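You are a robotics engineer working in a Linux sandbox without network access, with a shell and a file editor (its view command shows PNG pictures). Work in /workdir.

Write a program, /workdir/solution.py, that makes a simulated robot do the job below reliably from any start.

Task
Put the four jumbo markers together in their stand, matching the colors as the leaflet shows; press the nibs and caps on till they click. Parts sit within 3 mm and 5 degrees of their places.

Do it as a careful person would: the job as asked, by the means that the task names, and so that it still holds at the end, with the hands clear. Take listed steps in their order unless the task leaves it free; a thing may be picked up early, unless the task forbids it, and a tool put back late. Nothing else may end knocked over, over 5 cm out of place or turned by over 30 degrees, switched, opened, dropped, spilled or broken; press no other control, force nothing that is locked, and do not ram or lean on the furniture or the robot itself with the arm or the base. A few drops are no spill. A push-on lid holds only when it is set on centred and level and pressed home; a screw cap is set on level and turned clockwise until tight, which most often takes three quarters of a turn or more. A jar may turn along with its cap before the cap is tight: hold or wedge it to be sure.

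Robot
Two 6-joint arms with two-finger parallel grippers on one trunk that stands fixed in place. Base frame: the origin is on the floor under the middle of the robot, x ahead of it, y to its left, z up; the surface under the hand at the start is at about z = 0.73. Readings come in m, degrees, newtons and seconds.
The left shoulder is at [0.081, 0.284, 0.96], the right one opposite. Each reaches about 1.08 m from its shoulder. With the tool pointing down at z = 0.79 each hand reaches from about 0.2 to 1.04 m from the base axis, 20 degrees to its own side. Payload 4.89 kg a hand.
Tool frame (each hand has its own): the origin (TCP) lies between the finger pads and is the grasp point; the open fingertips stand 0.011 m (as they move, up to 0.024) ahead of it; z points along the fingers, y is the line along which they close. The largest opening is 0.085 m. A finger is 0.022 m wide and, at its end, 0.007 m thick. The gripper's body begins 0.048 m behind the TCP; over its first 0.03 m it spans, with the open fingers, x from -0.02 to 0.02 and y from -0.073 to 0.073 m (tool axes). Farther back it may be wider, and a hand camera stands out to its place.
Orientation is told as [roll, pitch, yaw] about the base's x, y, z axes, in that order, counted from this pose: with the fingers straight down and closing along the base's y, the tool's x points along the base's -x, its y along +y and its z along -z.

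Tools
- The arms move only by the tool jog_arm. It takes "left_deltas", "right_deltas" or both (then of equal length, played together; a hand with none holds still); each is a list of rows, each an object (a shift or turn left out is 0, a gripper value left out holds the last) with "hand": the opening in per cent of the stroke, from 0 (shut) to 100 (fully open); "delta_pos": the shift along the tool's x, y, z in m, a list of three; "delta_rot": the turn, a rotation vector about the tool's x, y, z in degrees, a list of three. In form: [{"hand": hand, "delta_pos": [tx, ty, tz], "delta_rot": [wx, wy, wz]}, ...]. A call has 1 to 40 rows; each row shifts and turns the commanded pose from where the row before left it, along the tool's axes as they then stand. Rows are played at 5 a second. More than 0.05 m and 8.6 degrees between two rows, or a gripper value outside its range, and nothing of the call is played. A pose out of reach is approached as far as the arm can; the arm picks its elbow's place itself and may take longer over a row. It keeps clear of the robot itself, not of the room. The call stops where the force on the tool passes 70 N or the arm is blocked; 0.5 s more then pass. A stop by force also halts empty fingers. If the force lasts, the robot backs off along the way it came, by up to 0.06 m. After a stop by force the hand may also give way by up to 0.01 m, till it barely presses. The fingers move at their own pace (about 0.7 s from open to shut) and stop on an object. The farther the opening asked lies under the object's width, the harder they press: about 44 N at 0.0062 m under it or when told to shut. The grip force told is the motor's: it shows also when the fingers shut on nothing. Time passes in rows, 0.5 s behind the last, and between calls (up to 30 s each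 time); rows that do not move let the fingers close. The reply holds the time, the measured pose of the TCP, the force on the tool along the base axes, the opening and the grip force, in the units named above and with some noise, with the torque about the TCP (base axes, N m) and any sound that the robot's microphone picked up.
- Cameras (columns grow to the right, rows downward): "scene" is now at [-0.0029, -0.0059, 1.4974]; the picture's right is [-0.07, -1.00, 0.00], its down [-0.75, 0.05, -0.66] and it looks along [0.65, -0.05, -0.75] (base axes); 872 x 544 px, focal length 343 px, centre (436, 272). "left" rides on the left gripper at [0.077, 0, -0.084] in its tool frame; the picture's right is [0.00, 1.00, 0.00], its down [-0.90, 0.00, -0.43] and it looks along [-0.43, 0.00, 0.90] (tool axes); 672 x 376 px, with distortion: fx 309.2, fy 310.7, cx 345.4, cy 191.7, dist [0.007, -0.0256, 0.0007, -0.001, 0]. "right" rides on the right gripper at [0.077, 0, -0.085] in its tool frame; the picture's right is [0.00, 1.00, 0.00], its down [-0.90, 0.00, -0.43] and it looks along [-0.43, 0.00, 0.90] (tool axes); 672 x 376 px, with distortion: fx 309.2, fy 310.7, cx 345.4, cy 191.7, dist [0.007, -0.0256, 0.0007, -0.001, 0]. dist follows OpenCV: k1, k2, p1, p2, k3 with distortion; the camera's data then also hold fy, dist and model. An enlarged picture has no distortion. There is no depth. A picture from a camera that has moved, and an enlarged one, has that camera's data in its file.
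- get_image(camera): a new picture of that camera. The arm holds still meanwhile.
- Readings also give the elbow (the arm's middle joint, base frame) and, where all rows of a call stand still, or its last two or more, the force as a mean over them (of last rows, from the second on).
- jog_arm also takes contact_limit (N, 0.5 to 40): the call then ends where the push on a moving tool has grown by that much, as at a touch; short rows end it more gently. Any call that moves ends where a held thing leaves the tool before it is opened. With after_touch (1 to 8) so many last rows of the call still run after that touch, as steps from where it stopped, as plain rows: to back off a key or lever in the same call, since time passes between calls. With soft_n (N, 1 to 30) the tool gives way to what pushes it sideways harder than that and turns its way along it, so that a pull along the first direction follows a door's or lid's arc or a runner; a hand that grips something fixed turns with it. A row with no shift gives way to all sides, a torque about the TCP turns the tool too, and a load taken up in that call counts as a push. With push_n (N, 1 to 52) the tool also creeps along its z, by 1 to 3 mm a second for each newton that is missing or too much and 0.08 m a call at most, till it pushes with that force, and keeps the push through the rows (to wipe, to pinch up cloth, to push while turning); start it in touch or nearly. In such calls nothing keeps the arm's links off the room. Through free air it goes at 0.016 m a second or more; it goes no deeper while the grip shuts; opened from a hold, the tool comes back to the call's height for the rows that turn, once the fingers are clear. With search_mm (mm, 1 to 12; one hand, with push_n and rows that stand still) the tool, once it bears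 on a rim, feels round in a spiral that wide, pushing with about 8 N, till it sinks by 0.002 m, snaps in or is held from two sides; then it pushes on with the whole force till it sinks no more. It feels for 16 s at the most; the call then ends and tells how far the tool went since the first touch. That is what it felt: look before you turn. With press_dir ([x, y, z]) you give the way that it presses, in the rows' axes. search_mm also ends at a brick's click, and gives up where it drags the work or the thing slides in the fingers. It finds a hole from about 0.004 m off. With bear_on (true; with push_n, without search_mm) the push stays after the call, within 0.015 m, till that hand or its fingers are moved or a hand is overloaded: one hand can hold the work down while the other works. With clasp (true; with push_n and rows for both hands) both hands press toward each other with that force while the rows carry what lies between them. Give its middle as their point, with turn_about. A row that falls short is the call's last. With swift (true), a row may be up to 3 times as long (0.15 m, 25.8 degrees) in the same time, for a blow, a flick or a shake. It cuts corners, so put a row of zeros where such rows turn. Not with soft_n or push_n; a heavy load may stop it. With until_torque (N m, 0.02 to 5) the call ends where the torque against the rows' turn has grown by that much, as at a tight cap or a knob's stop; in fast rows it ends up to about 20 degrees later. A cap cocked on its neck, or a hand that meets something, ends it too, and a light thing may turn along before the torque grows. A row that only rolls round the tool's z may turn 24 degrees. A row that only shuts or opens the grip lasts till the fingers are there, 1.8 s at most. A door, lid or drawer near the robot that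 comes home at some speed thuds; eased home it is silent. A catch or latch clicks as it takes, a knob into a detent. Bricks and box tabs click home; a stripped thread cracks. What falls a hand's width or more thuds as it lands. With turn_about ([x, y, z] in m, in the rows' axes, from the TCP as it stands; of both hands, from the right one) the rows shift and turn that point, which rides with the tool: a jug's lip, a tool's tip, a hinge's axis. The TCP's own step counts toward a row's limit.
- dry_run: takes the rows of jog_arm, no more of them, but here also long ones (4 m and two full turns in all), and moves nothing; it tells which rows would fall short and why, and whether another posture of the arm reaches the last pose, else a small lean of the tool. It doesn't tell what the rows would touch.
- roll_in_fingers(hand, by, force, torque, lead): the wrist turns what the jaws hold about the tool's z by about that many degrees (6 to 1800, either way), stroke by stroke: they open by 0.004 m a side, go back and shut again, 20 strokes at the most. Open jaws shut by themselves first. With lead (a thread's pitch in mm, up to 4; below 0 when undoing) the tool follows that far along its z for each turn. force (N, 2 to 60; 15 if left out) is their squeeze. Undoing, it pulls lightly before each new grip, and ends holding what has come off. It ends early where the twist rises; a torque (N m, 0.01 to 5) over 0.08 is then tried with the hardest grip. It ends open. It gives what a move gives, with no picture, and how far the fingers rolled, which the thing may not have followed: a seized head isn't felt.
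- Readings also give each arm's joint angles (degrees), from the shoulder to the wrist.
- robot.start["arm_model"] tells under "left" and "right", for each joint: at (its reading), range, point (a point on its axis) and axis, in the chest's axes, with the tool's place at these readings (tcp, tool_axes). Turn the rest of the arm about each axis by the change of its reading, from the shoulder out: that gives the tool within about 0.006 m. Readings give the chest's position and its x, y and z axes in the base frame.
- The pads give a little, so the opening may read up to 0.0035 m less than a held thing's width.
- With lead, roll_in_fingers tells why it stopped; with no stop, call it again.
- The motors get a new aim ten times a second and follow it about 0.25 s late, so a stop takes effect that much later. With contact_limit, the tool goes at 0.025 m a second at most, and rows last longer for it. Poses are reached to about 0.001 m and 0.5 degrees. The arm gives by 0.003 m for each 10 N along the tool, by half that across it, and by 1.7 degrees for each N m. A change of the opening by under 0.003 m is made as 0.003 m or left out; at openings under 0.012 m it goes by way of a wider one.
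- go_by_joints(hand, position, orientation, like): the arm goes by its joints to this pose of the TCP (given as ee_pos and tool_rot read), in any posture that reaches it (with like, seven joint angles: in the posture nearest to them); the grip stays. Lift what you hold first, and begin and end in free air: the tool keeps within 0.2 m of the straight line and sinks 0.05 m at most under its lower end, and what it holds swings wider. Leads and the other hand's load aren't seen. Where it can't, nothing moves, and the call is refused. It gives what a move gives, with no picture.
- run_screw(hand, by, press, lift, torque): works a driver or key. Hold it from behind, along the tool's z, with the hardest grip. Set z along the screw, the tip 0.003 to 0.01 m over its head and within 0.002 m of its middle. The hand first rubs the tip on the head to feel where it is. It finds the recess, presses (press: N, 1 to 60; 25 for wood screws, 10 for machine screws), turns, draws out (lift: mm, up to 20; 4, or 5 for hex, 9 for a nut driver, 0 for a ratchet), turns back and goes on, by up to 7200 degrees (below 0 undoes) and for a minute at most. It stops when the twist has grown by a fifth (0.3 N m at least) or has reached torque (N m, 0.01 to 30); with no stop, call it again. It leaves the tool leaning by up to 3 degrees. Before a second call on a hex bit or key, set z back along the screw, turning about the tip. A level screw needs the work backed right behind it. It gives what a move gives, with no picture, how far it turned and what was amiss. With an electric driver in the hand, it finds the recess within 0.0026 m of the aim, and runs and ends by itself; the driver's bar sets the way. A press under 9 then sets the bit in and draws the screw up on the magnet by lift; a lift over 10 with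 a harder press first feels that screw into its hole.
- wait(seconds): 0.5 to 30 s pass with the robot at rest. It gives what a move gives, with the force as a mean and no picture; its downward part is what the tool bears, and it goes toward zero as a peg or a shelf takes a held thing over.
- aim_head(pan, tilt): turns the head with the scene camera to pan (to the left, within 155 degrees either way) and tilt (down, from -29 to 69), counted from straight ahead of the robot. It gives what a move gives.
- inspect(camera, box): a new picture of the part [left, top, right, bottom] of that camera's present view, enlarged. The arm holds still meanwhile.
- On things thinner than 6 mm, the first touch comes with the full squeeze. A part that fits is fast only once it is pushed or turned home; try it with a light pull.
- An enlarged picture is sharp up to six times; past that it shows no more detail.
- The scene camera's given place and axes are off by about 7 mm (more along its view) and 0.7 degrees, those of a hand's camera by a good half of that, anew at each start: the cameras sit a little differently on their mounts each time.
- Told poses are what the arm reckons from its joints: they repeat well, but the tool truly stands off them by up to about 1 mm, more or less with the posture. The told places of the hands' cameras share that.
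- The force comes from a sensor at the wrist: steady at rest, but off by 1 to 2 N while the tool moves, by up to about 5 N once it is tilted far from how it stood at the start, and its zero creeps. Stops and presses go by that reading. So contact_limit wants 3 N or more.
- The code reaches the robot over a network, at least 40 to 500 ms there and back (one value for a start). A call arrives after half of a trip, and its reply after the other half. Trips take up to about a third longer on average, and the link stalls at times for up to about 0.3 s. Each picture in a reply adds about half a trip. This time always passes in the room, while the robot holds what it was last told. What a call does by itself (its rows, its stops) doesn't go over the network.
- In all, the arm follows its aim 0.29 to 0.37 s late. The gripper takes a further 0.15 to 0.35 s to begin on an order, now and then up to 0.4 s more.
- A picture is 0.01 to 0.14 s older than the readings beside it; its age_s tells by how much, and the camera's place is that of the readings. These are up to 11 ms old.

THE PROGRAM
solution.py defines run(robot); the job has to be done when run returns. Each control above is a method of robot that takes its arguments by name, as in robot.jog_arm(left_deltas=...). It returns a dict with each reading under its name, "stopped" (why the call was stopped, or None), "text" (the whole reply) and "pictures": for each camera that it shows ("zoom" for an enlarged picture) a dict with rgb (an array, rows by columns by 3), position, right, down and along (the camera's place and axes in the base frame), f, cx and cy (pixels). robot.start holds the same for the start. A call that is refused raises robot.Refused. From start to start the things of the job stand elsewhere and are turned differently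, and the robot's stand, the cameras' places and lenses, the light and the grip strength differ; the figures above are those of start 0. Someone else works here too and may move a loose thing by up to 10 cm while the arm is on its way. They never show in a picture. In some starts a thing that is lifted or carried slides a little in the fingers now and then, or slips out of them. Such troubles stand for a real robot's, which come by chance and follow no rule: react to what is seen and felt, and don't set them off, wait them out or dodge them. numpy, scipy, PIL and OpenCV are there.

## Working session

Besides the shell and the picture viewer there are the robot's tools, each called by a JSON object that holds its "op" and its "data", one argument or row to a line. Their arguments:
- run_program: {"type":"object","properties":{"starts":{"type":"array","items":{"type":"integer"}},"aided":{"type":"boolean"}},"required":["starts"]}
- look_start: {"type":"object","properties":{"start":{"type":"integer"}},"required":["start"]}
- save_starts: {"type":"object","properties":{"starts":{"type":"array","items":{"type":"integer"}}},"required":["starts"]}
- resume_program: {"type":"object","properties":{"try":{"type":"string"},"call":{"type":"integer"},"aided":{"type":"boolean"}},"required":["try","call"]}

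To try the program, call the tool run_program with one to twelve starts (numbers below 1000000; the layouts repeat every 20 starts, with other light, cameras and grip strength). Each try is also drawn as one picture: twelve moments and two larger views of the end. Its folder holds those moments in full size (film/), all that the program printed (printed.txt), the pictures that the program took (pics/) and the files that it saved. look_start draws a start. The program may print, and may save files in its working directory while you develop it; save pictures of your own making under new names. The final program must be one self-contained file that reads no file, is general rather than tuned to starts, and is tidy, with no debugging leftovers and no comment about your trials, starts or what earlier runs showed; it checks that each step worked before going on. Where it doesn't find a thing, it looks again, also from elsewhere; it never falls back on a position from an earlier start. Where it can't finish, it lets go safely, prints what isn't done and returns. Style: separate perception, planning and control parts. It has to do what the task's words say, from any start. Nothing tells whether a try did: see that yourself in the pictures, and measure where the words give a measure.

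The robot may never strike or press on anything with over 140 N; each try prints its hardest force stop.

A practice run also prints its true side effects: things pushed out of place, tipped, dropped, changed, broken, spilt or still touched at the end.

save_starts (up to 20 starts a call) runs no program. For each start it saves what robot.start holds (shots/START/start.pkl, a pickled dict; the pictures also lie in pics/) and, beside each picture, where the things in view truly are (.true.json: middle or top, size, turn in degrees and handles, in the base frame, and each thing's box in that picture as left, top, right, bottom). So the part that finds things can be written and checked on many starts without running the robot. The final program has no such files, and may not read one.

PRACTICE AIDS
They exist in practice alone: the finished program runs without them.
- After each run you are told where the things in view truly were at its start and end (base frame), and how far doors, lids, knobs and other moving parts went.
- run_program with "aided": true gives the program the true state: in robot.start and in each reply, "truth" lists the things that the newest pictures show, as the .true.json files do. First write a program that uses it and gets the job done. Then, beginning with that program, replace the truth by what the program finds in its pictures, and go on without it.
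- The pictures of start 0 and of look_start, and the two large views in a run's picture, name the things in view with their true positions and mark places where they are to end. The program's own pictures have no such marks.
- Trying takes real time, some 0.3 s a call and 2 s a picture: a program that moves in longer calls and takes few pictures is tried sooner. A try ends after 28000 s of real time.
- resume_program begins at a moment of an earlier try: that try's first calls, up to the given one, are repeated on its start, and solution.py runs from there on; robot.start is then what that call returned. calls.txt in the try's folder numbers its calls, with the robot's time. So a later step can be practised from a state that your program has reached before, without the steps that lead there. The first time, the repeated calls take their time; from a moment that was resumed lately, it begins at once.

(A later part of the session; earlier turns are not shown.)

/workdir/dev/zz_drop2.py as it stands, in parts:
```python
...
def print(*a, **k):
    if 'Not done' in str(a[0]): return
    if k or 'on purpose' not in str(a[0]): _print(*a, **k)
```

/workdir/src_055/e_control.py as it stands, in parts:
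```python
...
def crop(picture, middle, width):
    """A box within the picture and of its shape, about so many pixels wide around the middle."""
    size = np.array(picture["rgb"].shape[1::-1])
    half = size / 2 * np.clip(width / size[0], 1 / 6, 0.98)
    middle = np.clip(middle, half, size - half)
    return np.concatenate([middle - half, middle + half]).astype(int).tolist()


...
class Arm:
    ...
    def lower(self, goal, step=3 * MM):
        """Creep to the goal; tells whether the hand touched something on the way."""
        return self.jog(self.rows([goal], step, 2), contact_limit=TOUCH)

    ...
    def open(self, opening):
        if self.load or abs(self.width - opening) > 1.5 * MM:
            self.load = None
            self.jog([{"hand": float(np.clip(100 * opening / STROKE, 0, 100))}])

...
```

View /workdir/runs/055_start464/film.png

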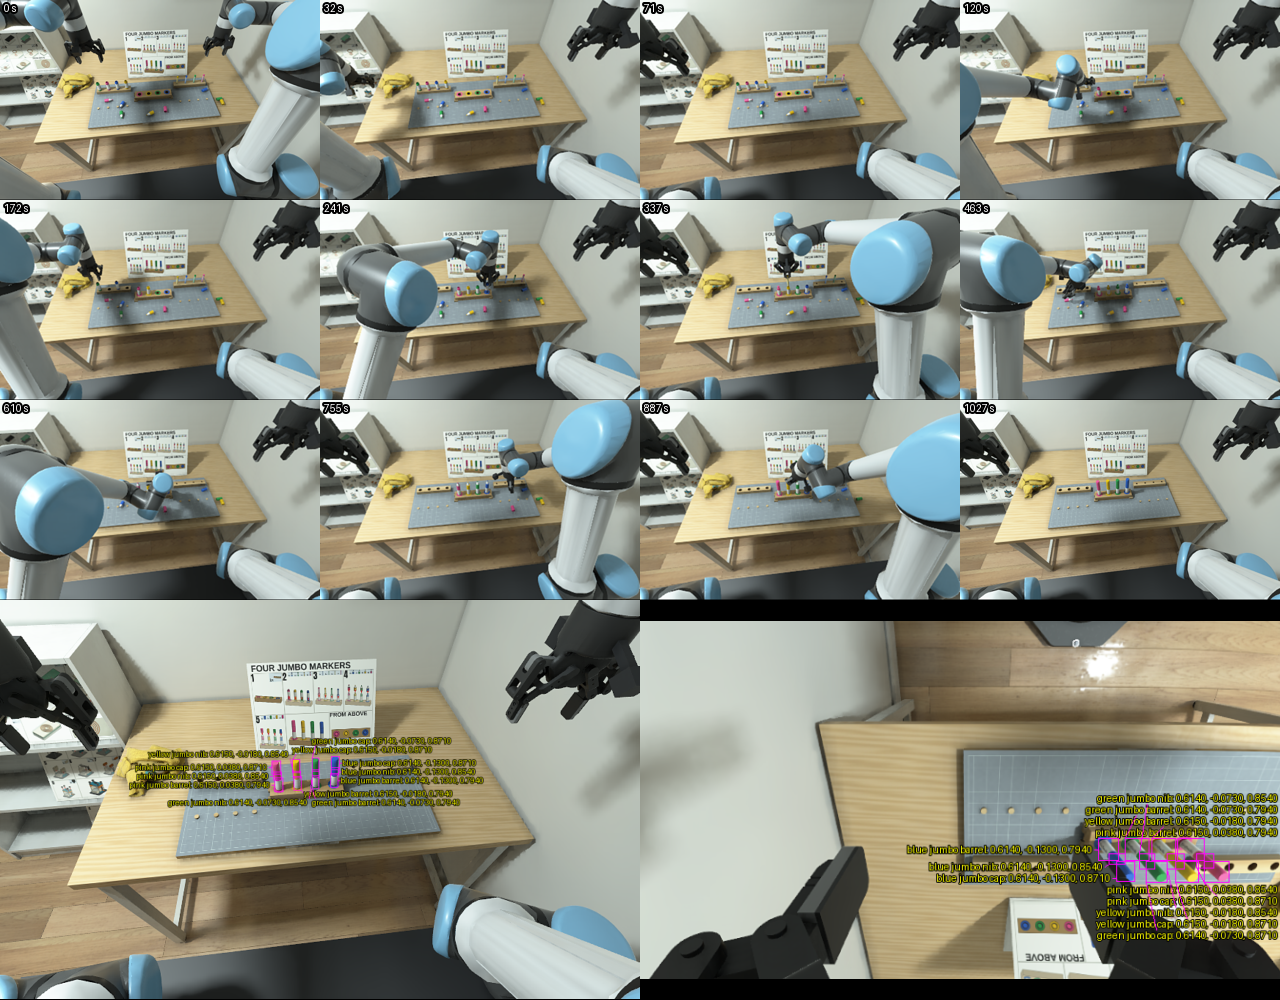

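{"op": "run_program", "data": {
  "starts": [460,461,462,463,465,466,467,468,469,470,471,472]
}}

```text
start 460: the program ran to its end; ended at 1312 s after 807 calls; force stops 0; side effects: none; picture: runs/056_start460/film.png
truly, at the start (base frame, m): pink jumbo barrel middle [0.735, 0.278, 0.789], turned -90.0 degrees; pink ink core middle [0.735, -0.324, 0.791], turned -90.0 degrees; yellow jumbo barrel middle [0.735, 0.166, 0.789], turned -90.0 degrees; yellow ink core middle [0.735, -0.156, 0.791], turned -90.0 degrees; green jumbo barrel middle [0.735, 0.334, 0.789], turned -90.0 degrees; green ink core middle [0.735, -0.268, 0.791], turned -90.0 degrees; blue jumbo barrel middle [0.735, 0.222, 0.789], turned -90.0 degrees; blue ink core middle [0.735, -0.212, 0.791], turned -90.0 degrees; pink jumbo nib middle [0.64, 0.354, 0.757], turned 17.0 degrees; pink jumbo cap middle [0.661, -0.18, 0.757], turned 69.0 degrees; yellow jumbo nib middle [0.51, 0.251, 0.757], turned 63.0 degrees; yellow jumbo cap middle [0.684, -0.268, 0.757], turned 82.0 degrees; green jumbo nib middle [0.858, 0.325, 0.74], turned -158.0 degrees; green jumbo cap middle [0.677, -0.423, 0.74], turned 51.0 degrees; blue jumbo nib middle [0.685, 0.399, 0.74], turned 63.0 degrees; blue jumbo cap middle [0.697, -0.233, 0.757], turned 78.0 degrees
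truly, at the end (base frame, m): pink jumbo barrel middle [0.664, 0.088, 0.794], turned -90.0 degrees; yellow jumbo barrel middle [0.664, 0.033, 0.794], turned -91.0 degrees; green jumbo barrel middle [0.664, -0.023, 0.794], turned -90.0 degrees; blue jumbo barrel middle [0.664, -0.079, 0.794], turned -90.0 degrees; pink jumbo nib middle [0.664, 0.088, 0.854], turned 140.0 degrees; pink jumbo cap middle [0.664, 0.088, 0.871], turned -170.0 degrees; yellow jumbo nib middle [0.664, 0.033, 0.854], turned 171.0 degrees; yellow jumbo cap middle [0.664, 0.033, 0.871], turned -166.0 degrees; green jumbo nib middle [0.664, -0.023, 0.854], turned 126.0 degrees; green jumbo cap middle [0.664, -0.023, 0.871], turned -179.0 degrees; blue jumbo nib middle [0.664, -0.079, 0.854], turned -121.0 degrees; blue jumbo cap middle [0.664, -0.079, 0.871], turned 165.0 degrees
pink nib: it slipped out of the fingers
All four markers are put together.

start 461: the program ran to its end; ended at 1144 s after 732 calls; force stops 0; side effects: none; picture: runs/056_start461/film.png
truly, at the start (base frame, m): pink jumbo barrel middle [0.585, 0.128, 0.789], turned -90.0 degrees; pink ink core middle [0.585, -0.474, 0.791], turned -90.0 degrees; yellow jumbo barrel middle [0.585, 0.016, 0.789], turned -90.0 degrees; yellow ink core middle [0.585, -0.306, 0.791], turned -90.0 degrees; green jumbo barrel middle [0.585, 0.184, 0.789], turned -90.0 degrees; green ink core middle [0.585, -0.418, 0.791], turned -90.0 degrees; blue jumbo barrel middle [0.585, 0.072, 0.789], turned -90.0 degrees; blue ink core middle [0.585, -0.362, 0.791], turned -90.0 degrees; pink jumbo nib middle [0.494, 0.12, 0.757], turned -29.0 degrees; pink jumbo cap middle [0.385, -0.187, 0.757], turned -83.0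 degrees; yellow jumbo nib middle [0.377, -0.022, 0.757], turned -77.0 degrees; yellow jumbo cap middle [0.55, -0.564, 0.74], turned 138.0 degrees; green jumbo nib middle [0.539, 0.224, 0.757], turned 123.0 degrees; green jumbo cap middle [0.619, -0.55, 0.74], turned 145.0 degrees; blue jumbo nib middle [0.628, 0.207, 0.757], turned 109.0 degrees; blue jumbo cap middle [0.457, -0.555, 0.74], turned 118.0 degrees
truly, at the end (base frame, m): pink jumbo barrel middle [0.514, -0.061, 0.794], turned -81.0 degrees; yellow jumbo barrel middle [0.514, -0.117, 0.794], turned -90.0 degrees; green jumbo barrel middle [0.514, -0.174, 0.794], turned -91.0 degrees; blue jumbo barrel middle [0.514, -0.229, 0.794], turned -90.0 degrees; pink jumbo nib middle [0.514, -0.061, 0.854], turned 172.0 degrees; pink jumbo cap middle [0.514, -0.061, 0.871], turned 165.0 degrees; yellow jumbo nib middle [0.514, -0.117, 0.854], turned 169.0 degrees; yellow jumbo cap middle [0.514, -0.117, 0.871], turned 171.0 degrees; green jumbo nib middle [0.514, -0.174, 0.854], turned -171.0 degrees; green jumbo cap middle [0.514, -0.174, 0.871], turned 180.0 degrees; blue jumbo nib middle [0.514, -0.229, 0.854], turned -172.0 degrees; blue jumbo cap middle [0.514, -0.229, 0.871], turned 180.0 degrees
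All four markers are put together.

start 462: the program ran to its end; ended at 1245 s after 789 calls; force stops 0; side effects: none; picture: runs/056_start462/film.png
truly, at the start (base frame, m): pink jumbo barrel middle [0.585, 0.278, 0.789], turned -90.0 degrees; pink ink core middle [0.585, -0.324, 0.791], turned -90.0 degrees; yellow jumbo barrel middle [0.585, 0.166, 0.789], turned -90.0 degrees; yellow ink core middle [0.585, -0.156, 0.791], turned -90.0 degrees; green jumbo barrel middle [0.585, 0.334, 0.789], turned -90.0 degrees; green ink core middle [0.585, -0.268, 0.791], turned -90.0 degrees; blue jumbo barrel middle [0.585, 0.222, 0.789], turned -90.0 degrees; blue ink core middle [0.585, -0.212, 0.791], turned -90.0 degrees; pink jumbo nib middle [0.529, 0.423, 0.74], turned -109.0 degrees; pink jumbo cap middle [0.524, -0.146, 0.757], turned 76.0 degrees; yellow jumbo nib middle [0.355, 0.088, 0.757], turned -119.0 degrees; yellow jumbo cap middle [0.406, -0.386, 0.74], turned 34.0 degrees; green jumbo nib middle [0.413, 0.316, 0.757], turned 77.0 degrees; green jumbo cap middle [0.374, -0.25, 0.757], turned 95.0 degrees; blue jumbo nib middle [0.629, 0.226, 0.757], turned 115.0 degrees; blue jumbo cap middle [0.633, -0.247, 0.757], turned -31.0 degrees
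truly, at the end (base frame, m): pink jumbo barrel middle [0.514, 0.09, 0.794], turned -90.0 degrees; yellow jumbo barrel middle [0.514, 0.033, 0.794], turned -89.0 degrees; green jumbo barrel middle [0.514, -0.022, 0.794], turned -90.0 degrees; blue jumbo barrel middle [0.515, -0.079, 0.794], turned -91.0 degrees; pink jumbo nib middle [0.514, 0.09, 0.854], turned -178.0 degrees; pink jumbo cap middle [0.514, 0.09, 0.871], turned -170.0 degrees; yellow jumbo nib middle [0.514, 0.033, 0.854], turned 172.0 degrees; yellow jumbo cap middle [0.514, 0.033, 0.871], turned 178.0 degrees; green jumbo nib middle [0.514, -0.022, 0.854], turned -170.0 degrees; green jumbo cap middle [0.514, -0.022, 0.871], turned -172.0 degrees; blue jumbo nib middle [0.515, -0.079, 0.854], turned -171.0 degrees; blue jumbo cap middle [0.515, -0.079, 0.871], turned 168.0 degrees
pink nib: it isn't where it was seen before
All four markers are put together.

start 463: the program ran to its end; ended at 1128 s after 771 calls; force stops 0; side effects: none; picture: runs/056_start463/film.png
truly, at the start (base frame, m): pink jumbo barrel middle [0.535, 0.278, 0.789], turned -90.0 degrees; pink ink core middle [0.535, -0.324, 0.791], turned -90.0 degrees; yellow jumbo barrel middle [0.535, 0.166, 0.789], turned -90.0 degrees; yellow ink core middle [0.535, -0.156, 0.791], turned -90.0 degrees; green jumbo barrel middle [0.535, 0.334, 0.789], turned -90.0 degrees; green ink core middle [0.535, -0.268, 0.791], turned -90.0 degrees; blue jumbo barrel middle [0.535, 0.222, 0.789], turned -90.0 degrees; blue ink core middle [0.535, -0.212, 0.791], turned -90.0 degrees; pink jumbo nib middle [0.367, 0.24, 0.757], turned 99.0 degrees; pink jumbo cap middle [0.39, 0.113, 0.757], turned 139.0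 degrees; yellow jumbo nib middle [0.463, -0.156, 0.757], turned 86.0 degrees; yellow jumbo cap middle [0.583, -0.231, 0.757], turned -113.0 degrees; green jumbo nib middle [0.576, 0.318, 0.757], turned -88.0 degrees; green jumbo cap middle [0.498, -0.354, 0.757], turned -44.0 degrees; blue jumbo nib middle [0.419, 0.436, 0.74], turned 34.0 degrees; blue jumbo cap middle [0.488, -0.397, 0.74], turned 123.0 degrees
truly, at the end (base frame, m): pink jumbo barrel middle [0.464, 0.088, 0.794], turned -90.0 degrees; yellow jumbo barrel middle [0.464, 0.033, 0.794], turned -90.0 degrees; yellow ink core middle [0.464, 0.032, 0.804], turned -90.0 degrees; green jumbo barrel middle [0.466, -0.023, 0.794], turned -90.0 degrees; blue jumbo barrel middle [0.466, -0.08, 0.794], turned -83.0 degrees; pink jumbo nib middle [0.464, 0.088, 0.854], turned -171.0 degrees; pink jumbo cap middle [0.464, 0.088, 0.871], turned -167.0 degrees; yellow jumbo nib middle [0.464, 0.033, 0.854], turned -171.0 degrees; yellow jumbo cap middle [0.464, 0.033, 0.871], turned 165.0 degrees; green jumbo nib middle [0.466, -0.023, 0.854], turned 165.0 degrees; green jumbo cap middle [0.466, -0.023, 0.871], turned 164.0 degrees; blue jumbo nib middle [0.466, -0.08, 0.854], turned 180.0 degrees; blue jumbo cap middle [0.466, -0.08, 0.871], turned -159.0 degrees
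All four markers are put together.

start 465: the program ran to its end; ended at 1191 s after 770 calls; force stops 0; side effects: none; picture: runs/056_start465/film.png
truly, at the start (base frame, m): pink jumbo barrel middle [0.585, 0.178, 0.789], turned -90.0 degrees; pink ink core middle [0.585, -0.424, 0.791], turned -90.0 degrees; yellow jumbo barrel middle [0.585, 0.066, 0.789], turned -90.0 degrees; yellow ink core middle [0.585, -0.256, 0.791], turned -90.0 degrees; green jumbo barrel middle [0.585, 0.234, 0.789], turned -90.0 degrees; green ink core middle [0.585, -0.368, 0.791], turned -90.0 degrees; blue jumbo barrel middle [0.585, 0.122, 0.789], turned -90.0 degrees; blue ink core middle [0.585, -0.312, 0.791], turned -90.0 degrees; pink jumbo nib middle [0.42, 0.321, 0.74], turned -139.0 degrees; pink jumbo cap middle [0.437, -0.013, 0.757], turned -13.0 degrees; yellow jumbo nib middle [0.366, -0.231, 0.757], turned 126.0 degrees; yellow jumbo cap middle [0.583, -0.497, 0.74], turned -115.0 degrees; green jumbo nib middle [0.529, 0.096, 0.757], turned 37.0 degrees; green jumbo cap middle [0.636, -0.548, 0.74], turned 139.0 degrees; blue jumbo nib middle [0.496, 0.304, 0.74], turned 2.0 degrees; blue jumbo cap middle [0.378, -0.421, 0.757], turned -7.0 degrees
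truly, at the end (base frame, m): pink jumbo barrel middle [0.514, -0.011, 0.794], turned -90.0 degrees; yellow jumbo barrel middle [0.514, -0.068, 0.794], turned -90.0 degrees; green jumbo barrel middle [0.514, -0.123, 0.794], turned -90.0 degrees; blue jumbo barrel middle [0.514, -0.179, 0.794], turned -89.0 degrees; pink jumbo nib middle [0.514, -0.011, 0.854], turned 180.0 degrees; pink jumbo cap middle [0.514, -0.011, 0.871], turned 165.0 degrees; yellow jumbo nib middle [0.514, -0.068, 0.854], turned -171.0 degrees; yellow jumbo cap middle [0.514, -0.068, 0.871], turned 100.0 degrees; green jumbo nib middle [0.514, -0.123, 0.854], turned -169.0 degrees; green jumbo cap middle [0.514, -0.123, 0.871], turned 92.0 degrees; blue jumbo nib middle [0.514, -0.179, 0.854], turned -180.0 degrees; blue jumbo cap middle [0.514, -0.179, 0.871], turned 167.0 degrees
All four markers are put together.

start 466: the program ran to its end; ended at 1186 s after 756 calls; force stops 0; side effects: none; picture: runs/056_start466/film.png
truly, at the start (base frame, m): pink jumbo barrel middle [0.635, 0.178, 0.789], turned -90.0 degrees; pink ink core middle [0.635, -0.424, 0.791], turned -90.0 degrees; yellow jumbo barrel middle [0.635, 0.066, 0.789], turned -90.0 degrees; yellow ink core middle [0.635, -0.256, 0.791], turned -90.0 degrees; green jumbo barrel middle [0.635, 0.234, 0.789], turned -90.0 degrees; green ink core middle [0.635, -0.368, 0.791], turned -90.0 degrees; blue jumbo barrel middle [0.635, 0.122, 0.789], turned -90.0 degrees; blue ink core middle [0.635, -0.312, 0.791], turned -90.0 degrees; pink jumbo nib middle [0.585, 0.24, 0.757], turned -158.0 degrees; pink jumbo cap middle [0.481, -0.222, 0.757], turned -31.0 degrees; yellow jumbo nib middle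 [0.427, -0.199, 0.757], turned -78.0 degrees; yellow jumbo cap middle [0.674, -0.49, 0.74], turned -92.0 degrees; green jumbo nib middle [0.575, 0.093, 0.757], turned -121.0 degrees; green jumbo cap middle [0.528, -0.37, 0.757], turned -46.0 degrees; blue jumbo nib middle [0.553, 0.258, 0.757], turned -42.0 degrees; blue jumbo cap middle [0.559, -0.511, 0.74], turned 95.0 degrees
truly, at the end (base frame, m): pink jumbo barrel middle [0.564, -0.011, 0.794], turned -90.0 degrees; yellow jumbo barrel middle [0.564, -0.068, 0.794], turned -92.0 degrees; yellow ink core middle [0.563, -0.068, 0.804], turned -91.0 degrees; green jumbo barrel middle [0.565, -0.124, 0.794], turned -91.0 degrees; blue jumbo barrel middle [0.564, -0.179, 0.794], turned -90.0 degrees; pink jumbo nib middle [0.564, -0.011, 0.854], turned 173.0 degrees; pink jumbo cap middle [0.564, -0.011, 0.871], turned 165.0 degrees; yellow jumbo nib middle [0.564, -0.068, 0.854], turned 171.0 degrees; yellow jumbo cap middle [0.564, -0.068, 0.871], turned 45.0 degrees; green jumbo nib middle [0.565, -0.124, 0.854], turned 169.0 degrees; green jumbo cap middle [0.565, -0.124, 0.871], turned 169.0 degrees; blue jumbo nib middle [0.564, -0.179, 0.854], turned 170.0 degrees; blue jumbo cap middle [0.564, -0.179, 0.871], turned -180.0 degrees
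All four markers are put together.

start 467: the program ran to its end; ended at 1213 s after 727 calls; force stops 0; side effects: none; picture: runs/056_start467/film.png
truly, at the start (base frame, m): pink jumbo barrel middle [0.685, 0.328, 0.789], turned -90.0 degrees; pink ink core middle [0.685, -0.274, 0.791], turned -90.0 degrees; yellow jumbo barrel middle [0.685, 0.216, 0.789], turned -90.0 degrees; yellow ink core middle [0.685, -0.106, 0.791], turned -90.0 degrees; green jumbo barrel middle [0.685, 0.384, 0.789], turned -90.0 degrees; green ink core middle [0.685, -0.218, 0.791], turned -90.0 degrees; blue jumbo barrel middle [0.685, 0.272, 0.789], turned -90.0 degrees; blue ink core middle [0.685, -0.162, 0.791], turned -90.0 degrees; pink jumbo nib middle [0.644, 0.377, 0.757], turned 88.0 degrees; pink jumbo cap middle [0.514, 0.179, 0.757], turned 159.0 degrees; yellow jumbo nib middle [0.469, 0.352, 0.757], turned 7.0 degrees; yellow jumbo cap middle [0.494, -0.269, 0.757], turned -56.0 degrees; green jumbo nib middle [0.538, 0.463, 0.74], turned 119.0 degrees; green jumbo cap middle [0.622, -0.235, 0.757], turned 72.0 degrees; blue jumbo nib middle [0.533, 0.286, 0.757], turned 40.0 degrees; blue jumbo cap middle [0.701, -0.371, 0.74], turned 113.0 degrees
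truly, at the end (base frame, m): pink jumbo barrel middle [0.615, 0.138, 0.794], turned -90.0 degrees; yellow jumbo barrel middle [0.615, 0.082, 0.794], turned -91.0 degrees; yellow ink core middle [0.615, 0.082, 0.804], turned -90.0 degrees; green jumbo barrel middle [0.614, 0.026, 0.794], turned -90.0 degrees; blue jumbo barrel middle [0.614, -0.03, 0.794], turned -90.0 degrees; pink jumbo nib middle [0.615, 0.138, 0.854], turned -163.0 degrees; pink jumbo cap middle [0.615, 0.138, 0.871], turned -170.0 degrees; yellow jumbo nib middle [0.615, 0.082, 0.854], turned 169.0 degrees; yellow jumbo cap middle [0.615, 0.082, 0.871], turned 169.0 degrees; green jumbo nib middle [0.614, 0.026, 0.854], turned -179.0 degrees; green jumbo cap middle [0.614, 0.026, 0.871], turned -167.0 degrees; blue jumbo nib middle [0.614, -0.03, 0.854], turned -171.0 degrees; blue jumbo cap middle [0.614, -0.03, 0.871], turned 179.0 degrees
All four markers are put together.

start 468: the program ran to its end; ended at 1114 s after 730 calls; force stops 0; side effects: none; picture: runs/056_start468/film.png
truly, at the start (base frame, m): pink jumbo barrel middle [0.585, 0.178, 0.789], turned -90.0 degrees; pink ink core middle [0.585, -0.424, 0.791], turned -90.0 degrees; yellow jumbo barrel middle [0.585, 0.066, 0.789], turned -90.0 degrees; yellow ink core middle [0.585, -0.256, 0.791], turned -90.0 degrees; green jumbo barrel middle [0.585, 0.234, 0.789], turned -90.0 degrees; green ink core middle [0.585, -0.368, 0.791], turned -90.0 degrees; blue jumbo barrel middle [0.585, 0.122, 0.789], turned -90.0 degrees; blue ink core middle [0.585, -0.312, 0.791], turned -90.0 degrees; pink jumbo nib middle [0.536, 0.128, 0.757], turned -98.0 degrees; pink jumbo cap middle [0.532, -0.248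, 0.757], turned -107.0 degrees; yellow jumbo nib middle [0.401, 0.01, 0.757], turned -162.0 degrees; yellow jumbo cap middle [0.407, -0.408, 0.757], turned -54.0 degrees; green jumbo nib middle [0.413, 0.106, 0.757], turned 50.0 degrees; green jumbo cap middle [0.48, -0.508, 0.74], turned 45.0 degrees; blue jumbo nib middle [0.429, 0.224, 0.757], turned -37.0 degrees; blue jumbo cap middle [0.359, -0.312, 0.757], turned -97.0 degrees
truly, at the end (base frame, m): pink jumbo barrel middle [0.515, -0.01, 0.794], turned -90.0 degrees; yellow jumbo barrel middle [0.514, -0.067, 0.794], turned -90.0 degrees; green jumbo barrel middle [0.514, -0.122, 0.794], turned -89.0 degrees; blue jumbo barrel middle [0.515, -0.178, 0.794], turned -93.0 degrees; pink jumbo nib middle [0.515, -0.01, 0.854], turned -178.0 degrees; pink jumbo cap middle [0.515, -0.01, 0.871], turned 165.0 degrees; yellow jumbo nib middle [0.514, -0.067, 0.854], turned 173.0 degrees; yellow jumbo cap middle [0.514, -0.067, 0.871], turned 169.0 degrees; green jumbo nib middle [0.514, -0.122, 0.854], turned -170.0 degrees; green jumbo cap middle [0.514, -0.122, 0.871], turned -180.0 degrees; blue jumbo nib middle [0.515, -0.178, 0.854], turned 169.0 degrees; blue jumbo cap middle [0.515, -0.178, 0.871], turned 168.0 degrees
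All four markers are put together.

start 469: the program ran to its end; ended at 1034 s after 716 calls; force stops 0; side effects: none; picture: runs/056_start469/film.png
truly, at the start (base frame, m): pink jumbo barrel middle [0.685, 0.228, 0.789], turned -90.0 degrees; pink ink core middle [0.685, -0.374, 0.791], turned -90.0 degrees; yellow jumbo barrel middle [0.685, 0.116, 0.789], turned -90.0 degrees; yellow ink core middle [0.685, -0.206, 0.791], turned -90.0 degrees; green jumbo barrel middle [0.685, 0.284, 0.789], turned -90.0 degrees; green ink core middle [0.685, -0.318, 0.791], turned -90.0 degrees; blue jumbo barrel middle [0.685, 0.172, 0.789], turned -90.0 degrees; blue ink core middle [0.685, -0.262, 0.791], turned -90.0 degrees; pink jumbo nib middle [0.69, 0.425, 0.74], turned -72.0 degrees; pink jumbo cap middle [0.636, -0.219, 0.757], turned 37.0 degrees; yellow jumbo nib middle [0.554, -0.029, 0.757], turned -63.0 degrees; yellow jumbo cap middle [0.584, -0.398, 0.757], turned 42.0 degrees; green jumbo nib middle [0.592, 0.246, 0.757], turned -6.0 degrees; green jumbo cap middle [0.632, -0.408, 0.757], turned -81.0 degrees; blue jumbo nib middle [0.612, 0.193, 0.757], turned -32.0 degrees; blue jumbo cap middle [0.737, -0.338, 0.757], turned 92.0 degrees
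truly, at the end (base frame, m): pink jumbo barrel middle [0.614, 0.039, 0.794], turned -91.0 degrees; yellow jumbo barrel middle [0.614, -0.016, 0.794], turned -89.0 degrees; green jumbo barrel middle [0.614, -0.072, 0.794], turned -88.0 degrees; blue jumbo barrel middle [0.614, -0.128, 0.794], turned -90.0 degrees; pink jumbo nib middle [0.614, 0.039, 0.854], turned 63.0 degrees; pink jumbo cap middle [0.614, 0.039, 0.871], turned -178.0 degrees; yellow jumbo nib middle [0.614, -0.016, 0.854], turned 171.0 degrees; yellow jumbo cap middle [0.614, -0.016, 0.871], turned -170.0 degrees; green jumbo nib middle [0.614, -0.072, 0.854], turned -173.0 degrees; green jumbo cap middle [0.614, -0.072, 0.871], turned 164.0 degrees; blue jumbo nib middle [0.614, -0.128, 0.854], turned 170.0 degrees; blue jumbo cap middle [0.614, -0.128, 0.871], turned -164.0 degrees
All four markers are put together.

start 470: the program ran to its end; ended at 1144 s after 787 calls; force stops 0; side effects: none; picture: runs/056_start470/film.png
truly, at the start (base frame, m): pink jumbo barrel middle [0.585, 0.228, 0.789], turned -90.0 degrees; pink ink core middle [0.585, -0.374, 0.791], turned -90.0 degrees; yellow jumbo barrel middle [0.585, 0.116, 0.789], turned -90.0 degrees; yellow ink core middle [0.585, -0.206, 0.791], turned -90.0 degrees; green jumbo barrel middle [0.585, 0.284, 0.789], turned -90.0 degrees; green ink core middle [0.585, -0.318, 0.791], turned -90.0 degrees; blue jumbo barrel middle [0.585, 0.172, 0.789], turned -90.0 degrees; blue ink core middle [0.585, -0.262, 0.791], turned -90.0 degrees; pink jumbo nib middle [0.389, 0.215, 0.757], turned -78.0 degrees; pink jumbo cap middle [0.412, -0.002, 0.757], turned -24.0 degrees; yellow jumbo nib middle [0.366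, 0.049, 0.757], turned 79.0 degrees; yellow jumbo cap middle [0.411, -0.314, 0.757], turned 112.0 degrees; green jumbo nib middle [0.534, 0.231, 0.757], turned -30.0 degrees; green jumbo cap middle [0.583, -0.453, 0.74], turned 1.0 degrees; blue jumbo nib middle [0.53, 0.373, 0.74], turned 100.0 degrees; blue jumbo cap middle [0.474, -0.463, 0.74], turned 94.0 degrees
truly, at the end (base frame, m): pink jumbo barrel middle [0.514, 0.039, 0.794], turned -105.0 degrees; yellow jumbo barrel middle [0.515, -0.017, 0.794], turned -89.0 degrees; yellow ink core middle [0.515, -0.016, 0.804], turned -89.0 degrees; green jumbo barrel middle [0.514, -0.073, 0.794], turned -91.0 degrees; blue jumbo barrel middle [0.514, -0.129, 0.794], turned -90.0 degrees; pink jumbo nib middle [0.514, 0.039, 0.854], turned 170.0 degrees; pink jumbo cap middle [0.514, 0.039, 0.871], turned 178.0 degrees; yellow jumbo nib middle [0.515, -0.017, 0.854], turned 168.0 degrees; yellow jumbo cap middle [0.515, -0.017, 0.871], turned -170.0 degrees; green jumbo nib middle [0.514, -0.073, 0.854], turned 170.0 degrees; green jumbo cap middle [0.514, -0.073, 0.871], turned 180.0 degrees; blue jumbo nib middle [0.514, -0.129, 0.854], turned 180.0 degrees; blue jumbo cap middle [0.514, -0.129, 0.871], turned 173.0 degrees
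pink core: it slipped out of the fingers
yellow nib: it slipped out of the fingers
All four markers are put together.

start 471: the program ran to its end; ended at 1188 s after 760 calls; force stops 0; side effects: none; picture: runs/056_start471/film.png
truly, at the start (base frame, m): pink jumbo barrel middle [0.585, 0.228, 0.789], turned -90.0 degrees; pink ink core middle [0.585, -0.374, 0.791], turned -90.0 degrees; yellow jumbo barrel middle [0.585, 0.116, 0.789], turned -90.0 degrees; yellow ink core middle [0.585, -0.206, 0.791], turned -90.0 degrees; green jumbo barrel middle [0.585, 0.284, 0.789], turned -90.0 degrees; green ink core middle [0.585, -0.318, 0.791], turned -90.0 degrees; blue jumbo barrel middle [0.585, 0.172, 0.789], turned -90.0 degrees; blue ink core middle [0.585, -0.262, 0.791], turned -90.0 degrees; pink jumbo nib middle [0.64, 0.171, 0.757], turned 151.0 degrees; pink jumbo cap middle [0.459, -0.16, 0.757], turned -99.0 degrees; yellow jumbo nib middle [0.355, 0.067, 0.757], turned 132.0 degrees; yellow jumbo cap middle [0.509, -0.481, 0.74], turned 60.0 degrees; green jumbo nib middle [0.521, 0.318, 0.757], turned 163.0 degrees; green jumbo cap middle [0.391, -0.363, 0.757], turned -167.0 degrees; blue jumbo nib middle [0.636, 0.369, 0.74], turned -134.0 degrees; blue jumbo cap middle [0.445, -0.456, 0.74], turned -154.0 degrees
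truly, at the end (base frame, m): pink jumbo barrel middle [0.515, 0.038, 0.794], turned -88.0 degrees; yellow jumbo barrel middle [0.514, -0.017, 0.794], turned -91.0 degrees; yellow ink core middle [0.515, -0.017, 0.804], turned -91.0 degrees; green jumbo barrel middle [0.514, -0.073, 0.794], turned -88.0 degrees; green ink core middle [0.514, -0.073, 0.804], turned -88.0 degrees; blue jumbo barrel middle [0.515, -0.128, 0.794], turned -90.0 degrees; blue ink core middle [0.516, -0.128, 0.804], turned -92.0 degrees; pink jumbo nib middle [0.515, 0.038, 0.854], turned -171.0 degrees; pink jumbo cap middle [0.515, 0.038, 0.871], turned 165.0 degrees; yellow jumbo nib middle [0.514, -0.017, 0.854], turned -172.0 degrees; yellow jumbo cap middle [0.514, -0.017, 0.871], turned -71.0 degrees; green jumbo nib middle [0.514, -0.073, 0.854], turned -171.0 degrees; green jumbo cap middle [0.514, -0.073, 0.871], turned 166.0 degrees; blue jumbo nib middle [0.515, -0.128, 0.854], turned -73.0 degrees; blue jumbo cap middle [0.515, -0.128, 0.871], turned 136.0 degrees
All four markers are put together.

start 472: the program ran to its end; ended at 1097 s after 770 calls; force stops 0; side effects: none; picture: runs/056_start472/film.png
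truly, at the start (base frame, m): pink jumbo barrel middle [0.535, 0.228, 0.789], turned -90.0 degrees; pink ink core middle [0.535, -0.374, 0.791], turned -90.0 degrees; yellow jumbo barrel middle [0.535, 0.116, 0.789], turned -90.0 degrees; yellow ink core middle [0.535, -0.206, 0.791], turned -90.0 degrees; green jumbo barrel middle [0.535, 0.284, 0.789], turned -90.0 degrees; green ink core middle [0.535, -0.318, 0.791], turned -90.0 degrees; blue jumbo barrel middle [0.535, 0.172, 0.789], turned -90.0 degrees; blue ink core middle [0.535, -0.262, 0.791], turned -90.0 degrees; pink jumbo nib middle [0.375, 0.321, 0.757], turned -24.0 degrees; pink jumbo cap middle [0.351, -0.021, 0.757], turned 109.0 degrees; yellow jumbo nib middle [0.358, -0.202, 0.757], turned -142.0 degrees; yellow jumbo cap middle [0.446, -0.344, 0.757], turned 27.0 degrees; green jumbo nib middle [0.49, 0.317, 0.757], turned -44.0 degrees; green jumbo cap middle [0.582, -0.344, 0.757], turned 59.0 degrees; blue jumbo nib middle [0.634, 0.257, 0.74], turned -11.0 degrees; blue jumbo cap middle [0.537, -0.441, 0.74], turned 132.0 degrees
truly, at the end (base frame, m): pink jumbo barrel middle [0.465, 0.039, 0.794], turned -90.0 degrees; yellow jumbo barrel middle [0.465, -0.017, 0.794], turned -90.0 degrees; green jumbo barrel middle [0.464, -0.072, 0.794], turned -90.0 degrees; blue jumbo barrel middle [0.465, -0.129, 0.794], turned -89.0 degrees; pink jumbo nib middle [0.465, 0.039, 0.854], turned 171.0 degrees; pink jumbo cap middle [0.465, 0.039, 0.871], turned -170.0 degrees; yellow jumbo nib middle [0.465, -0.017, 0.854], turned 161.0 degrees; yellow jumbo cap middle [0.465, -0.017, 0.871], turned -166.0 degrees; green jumbo nib middle [0.464, -0.072, 0.854], turned 171.0 degrees; green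 jumbo cap middle [0.464, -0.072, 0.871], turned -166.0 degrees; blue jumbo nib middle [0.465, -0.129, 0.854], turned 78.0 degrees; blue jumbo cap middle [0.465, -0.129, 0.871], turned -168.0 degrees
All four markers are put together.
```

```bash
cd /workdir; ls runs/056_start470/film | head -20; python - <<'EOF'
from PIL import Image, ImageDraw
import glob
ims=[]
for d in sorted(glob.glob('runs/056_start*')):
    f=sorted(glob.glob(d+'/film/*'))
    f=[x for x in f if 'end' not in x.lower()] or f
    im=Image.open(d+'/film.png').convert('RGB').crop((960,400,1280,600))
    big=[Image.open(x) for x in f]
    print(d,len(f),f[-1].split('/')[-1],big[-1].size)
EOF
```

```text
00_0s.png
01_40s.png
02_95s.png
03_133s.png
04_187s.png
05_261s.png
06_403s.png
07_555s.png
08_684s.png
09_800s.png
10_987s.png
11_1144s.png
runs/056_start460 12 11_1312s.png (640, 400)
runs/056_start461 12 11_1144s.png (640, 400)
runs/056_start462 12 11_1245s.png (640, 400)
runs/056_start463 12 11_1128s.png (640, 400)
runs/056_start465 12 11_1191s.png (640, 400)
runs/056_start466 12 11_1186s.png (640, 400)
runs/056_start467 12 11_1213s.png (640, 400)
runs/056_start468 12 11_1114s.png (640, 400)
runs/056_start469 12 11_1034s.png (640, 400)
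runs/056_start470 12 11_1144s.png (640, 400)
runs/056_start471 12 11_1188s.png (640, 400)
runs/056_start472 12 11_1097s.png (640, 400)
```

```bash
cd /workdir && cat > dev/ends.py <<'EOF'
import sys,glob
from PIL import Image, ImageDraw
ds=sorted(d for p in sys.argv[1:] for d in glob.glob(f'/workdir/runs/{p}*'))
W,H=500,270; M=Image.new('RGB',(3*W,H*((len(ds)+2)//3)))
for k,d in enumerate(ds):
    im=Image.open(sorted(glob.glob(d+'/film/*'))[-1]).convert('RGB').crop((70,50,570,320))
    ImageDraw.Draw(im).text((4,4),d.split('/')[-1],fill=(255,0,0)); M.paste(im,(k%3*W,k//3*H))
M.save('/tmp/ends.png')
EOF
python dev/ends.py 056_; python - <<'EOF'
from PIL import Image
import glob
fs=sorted(glob.glob('/workdir/runs/056_start470/film/*'))
ims=[Image.open(f).convert('RGB').crop((120,90,540,300)).resize((756,378),Image.LANCZOS) for f in fs[5:9]]
M=Image.new('RGB',(1512,756))
for k,i in enumerate(ims): M.paste(i,(k%2*756,k//2*378))
M.save('/tmp/m.png')
EOF
```

```text
(no output)
```

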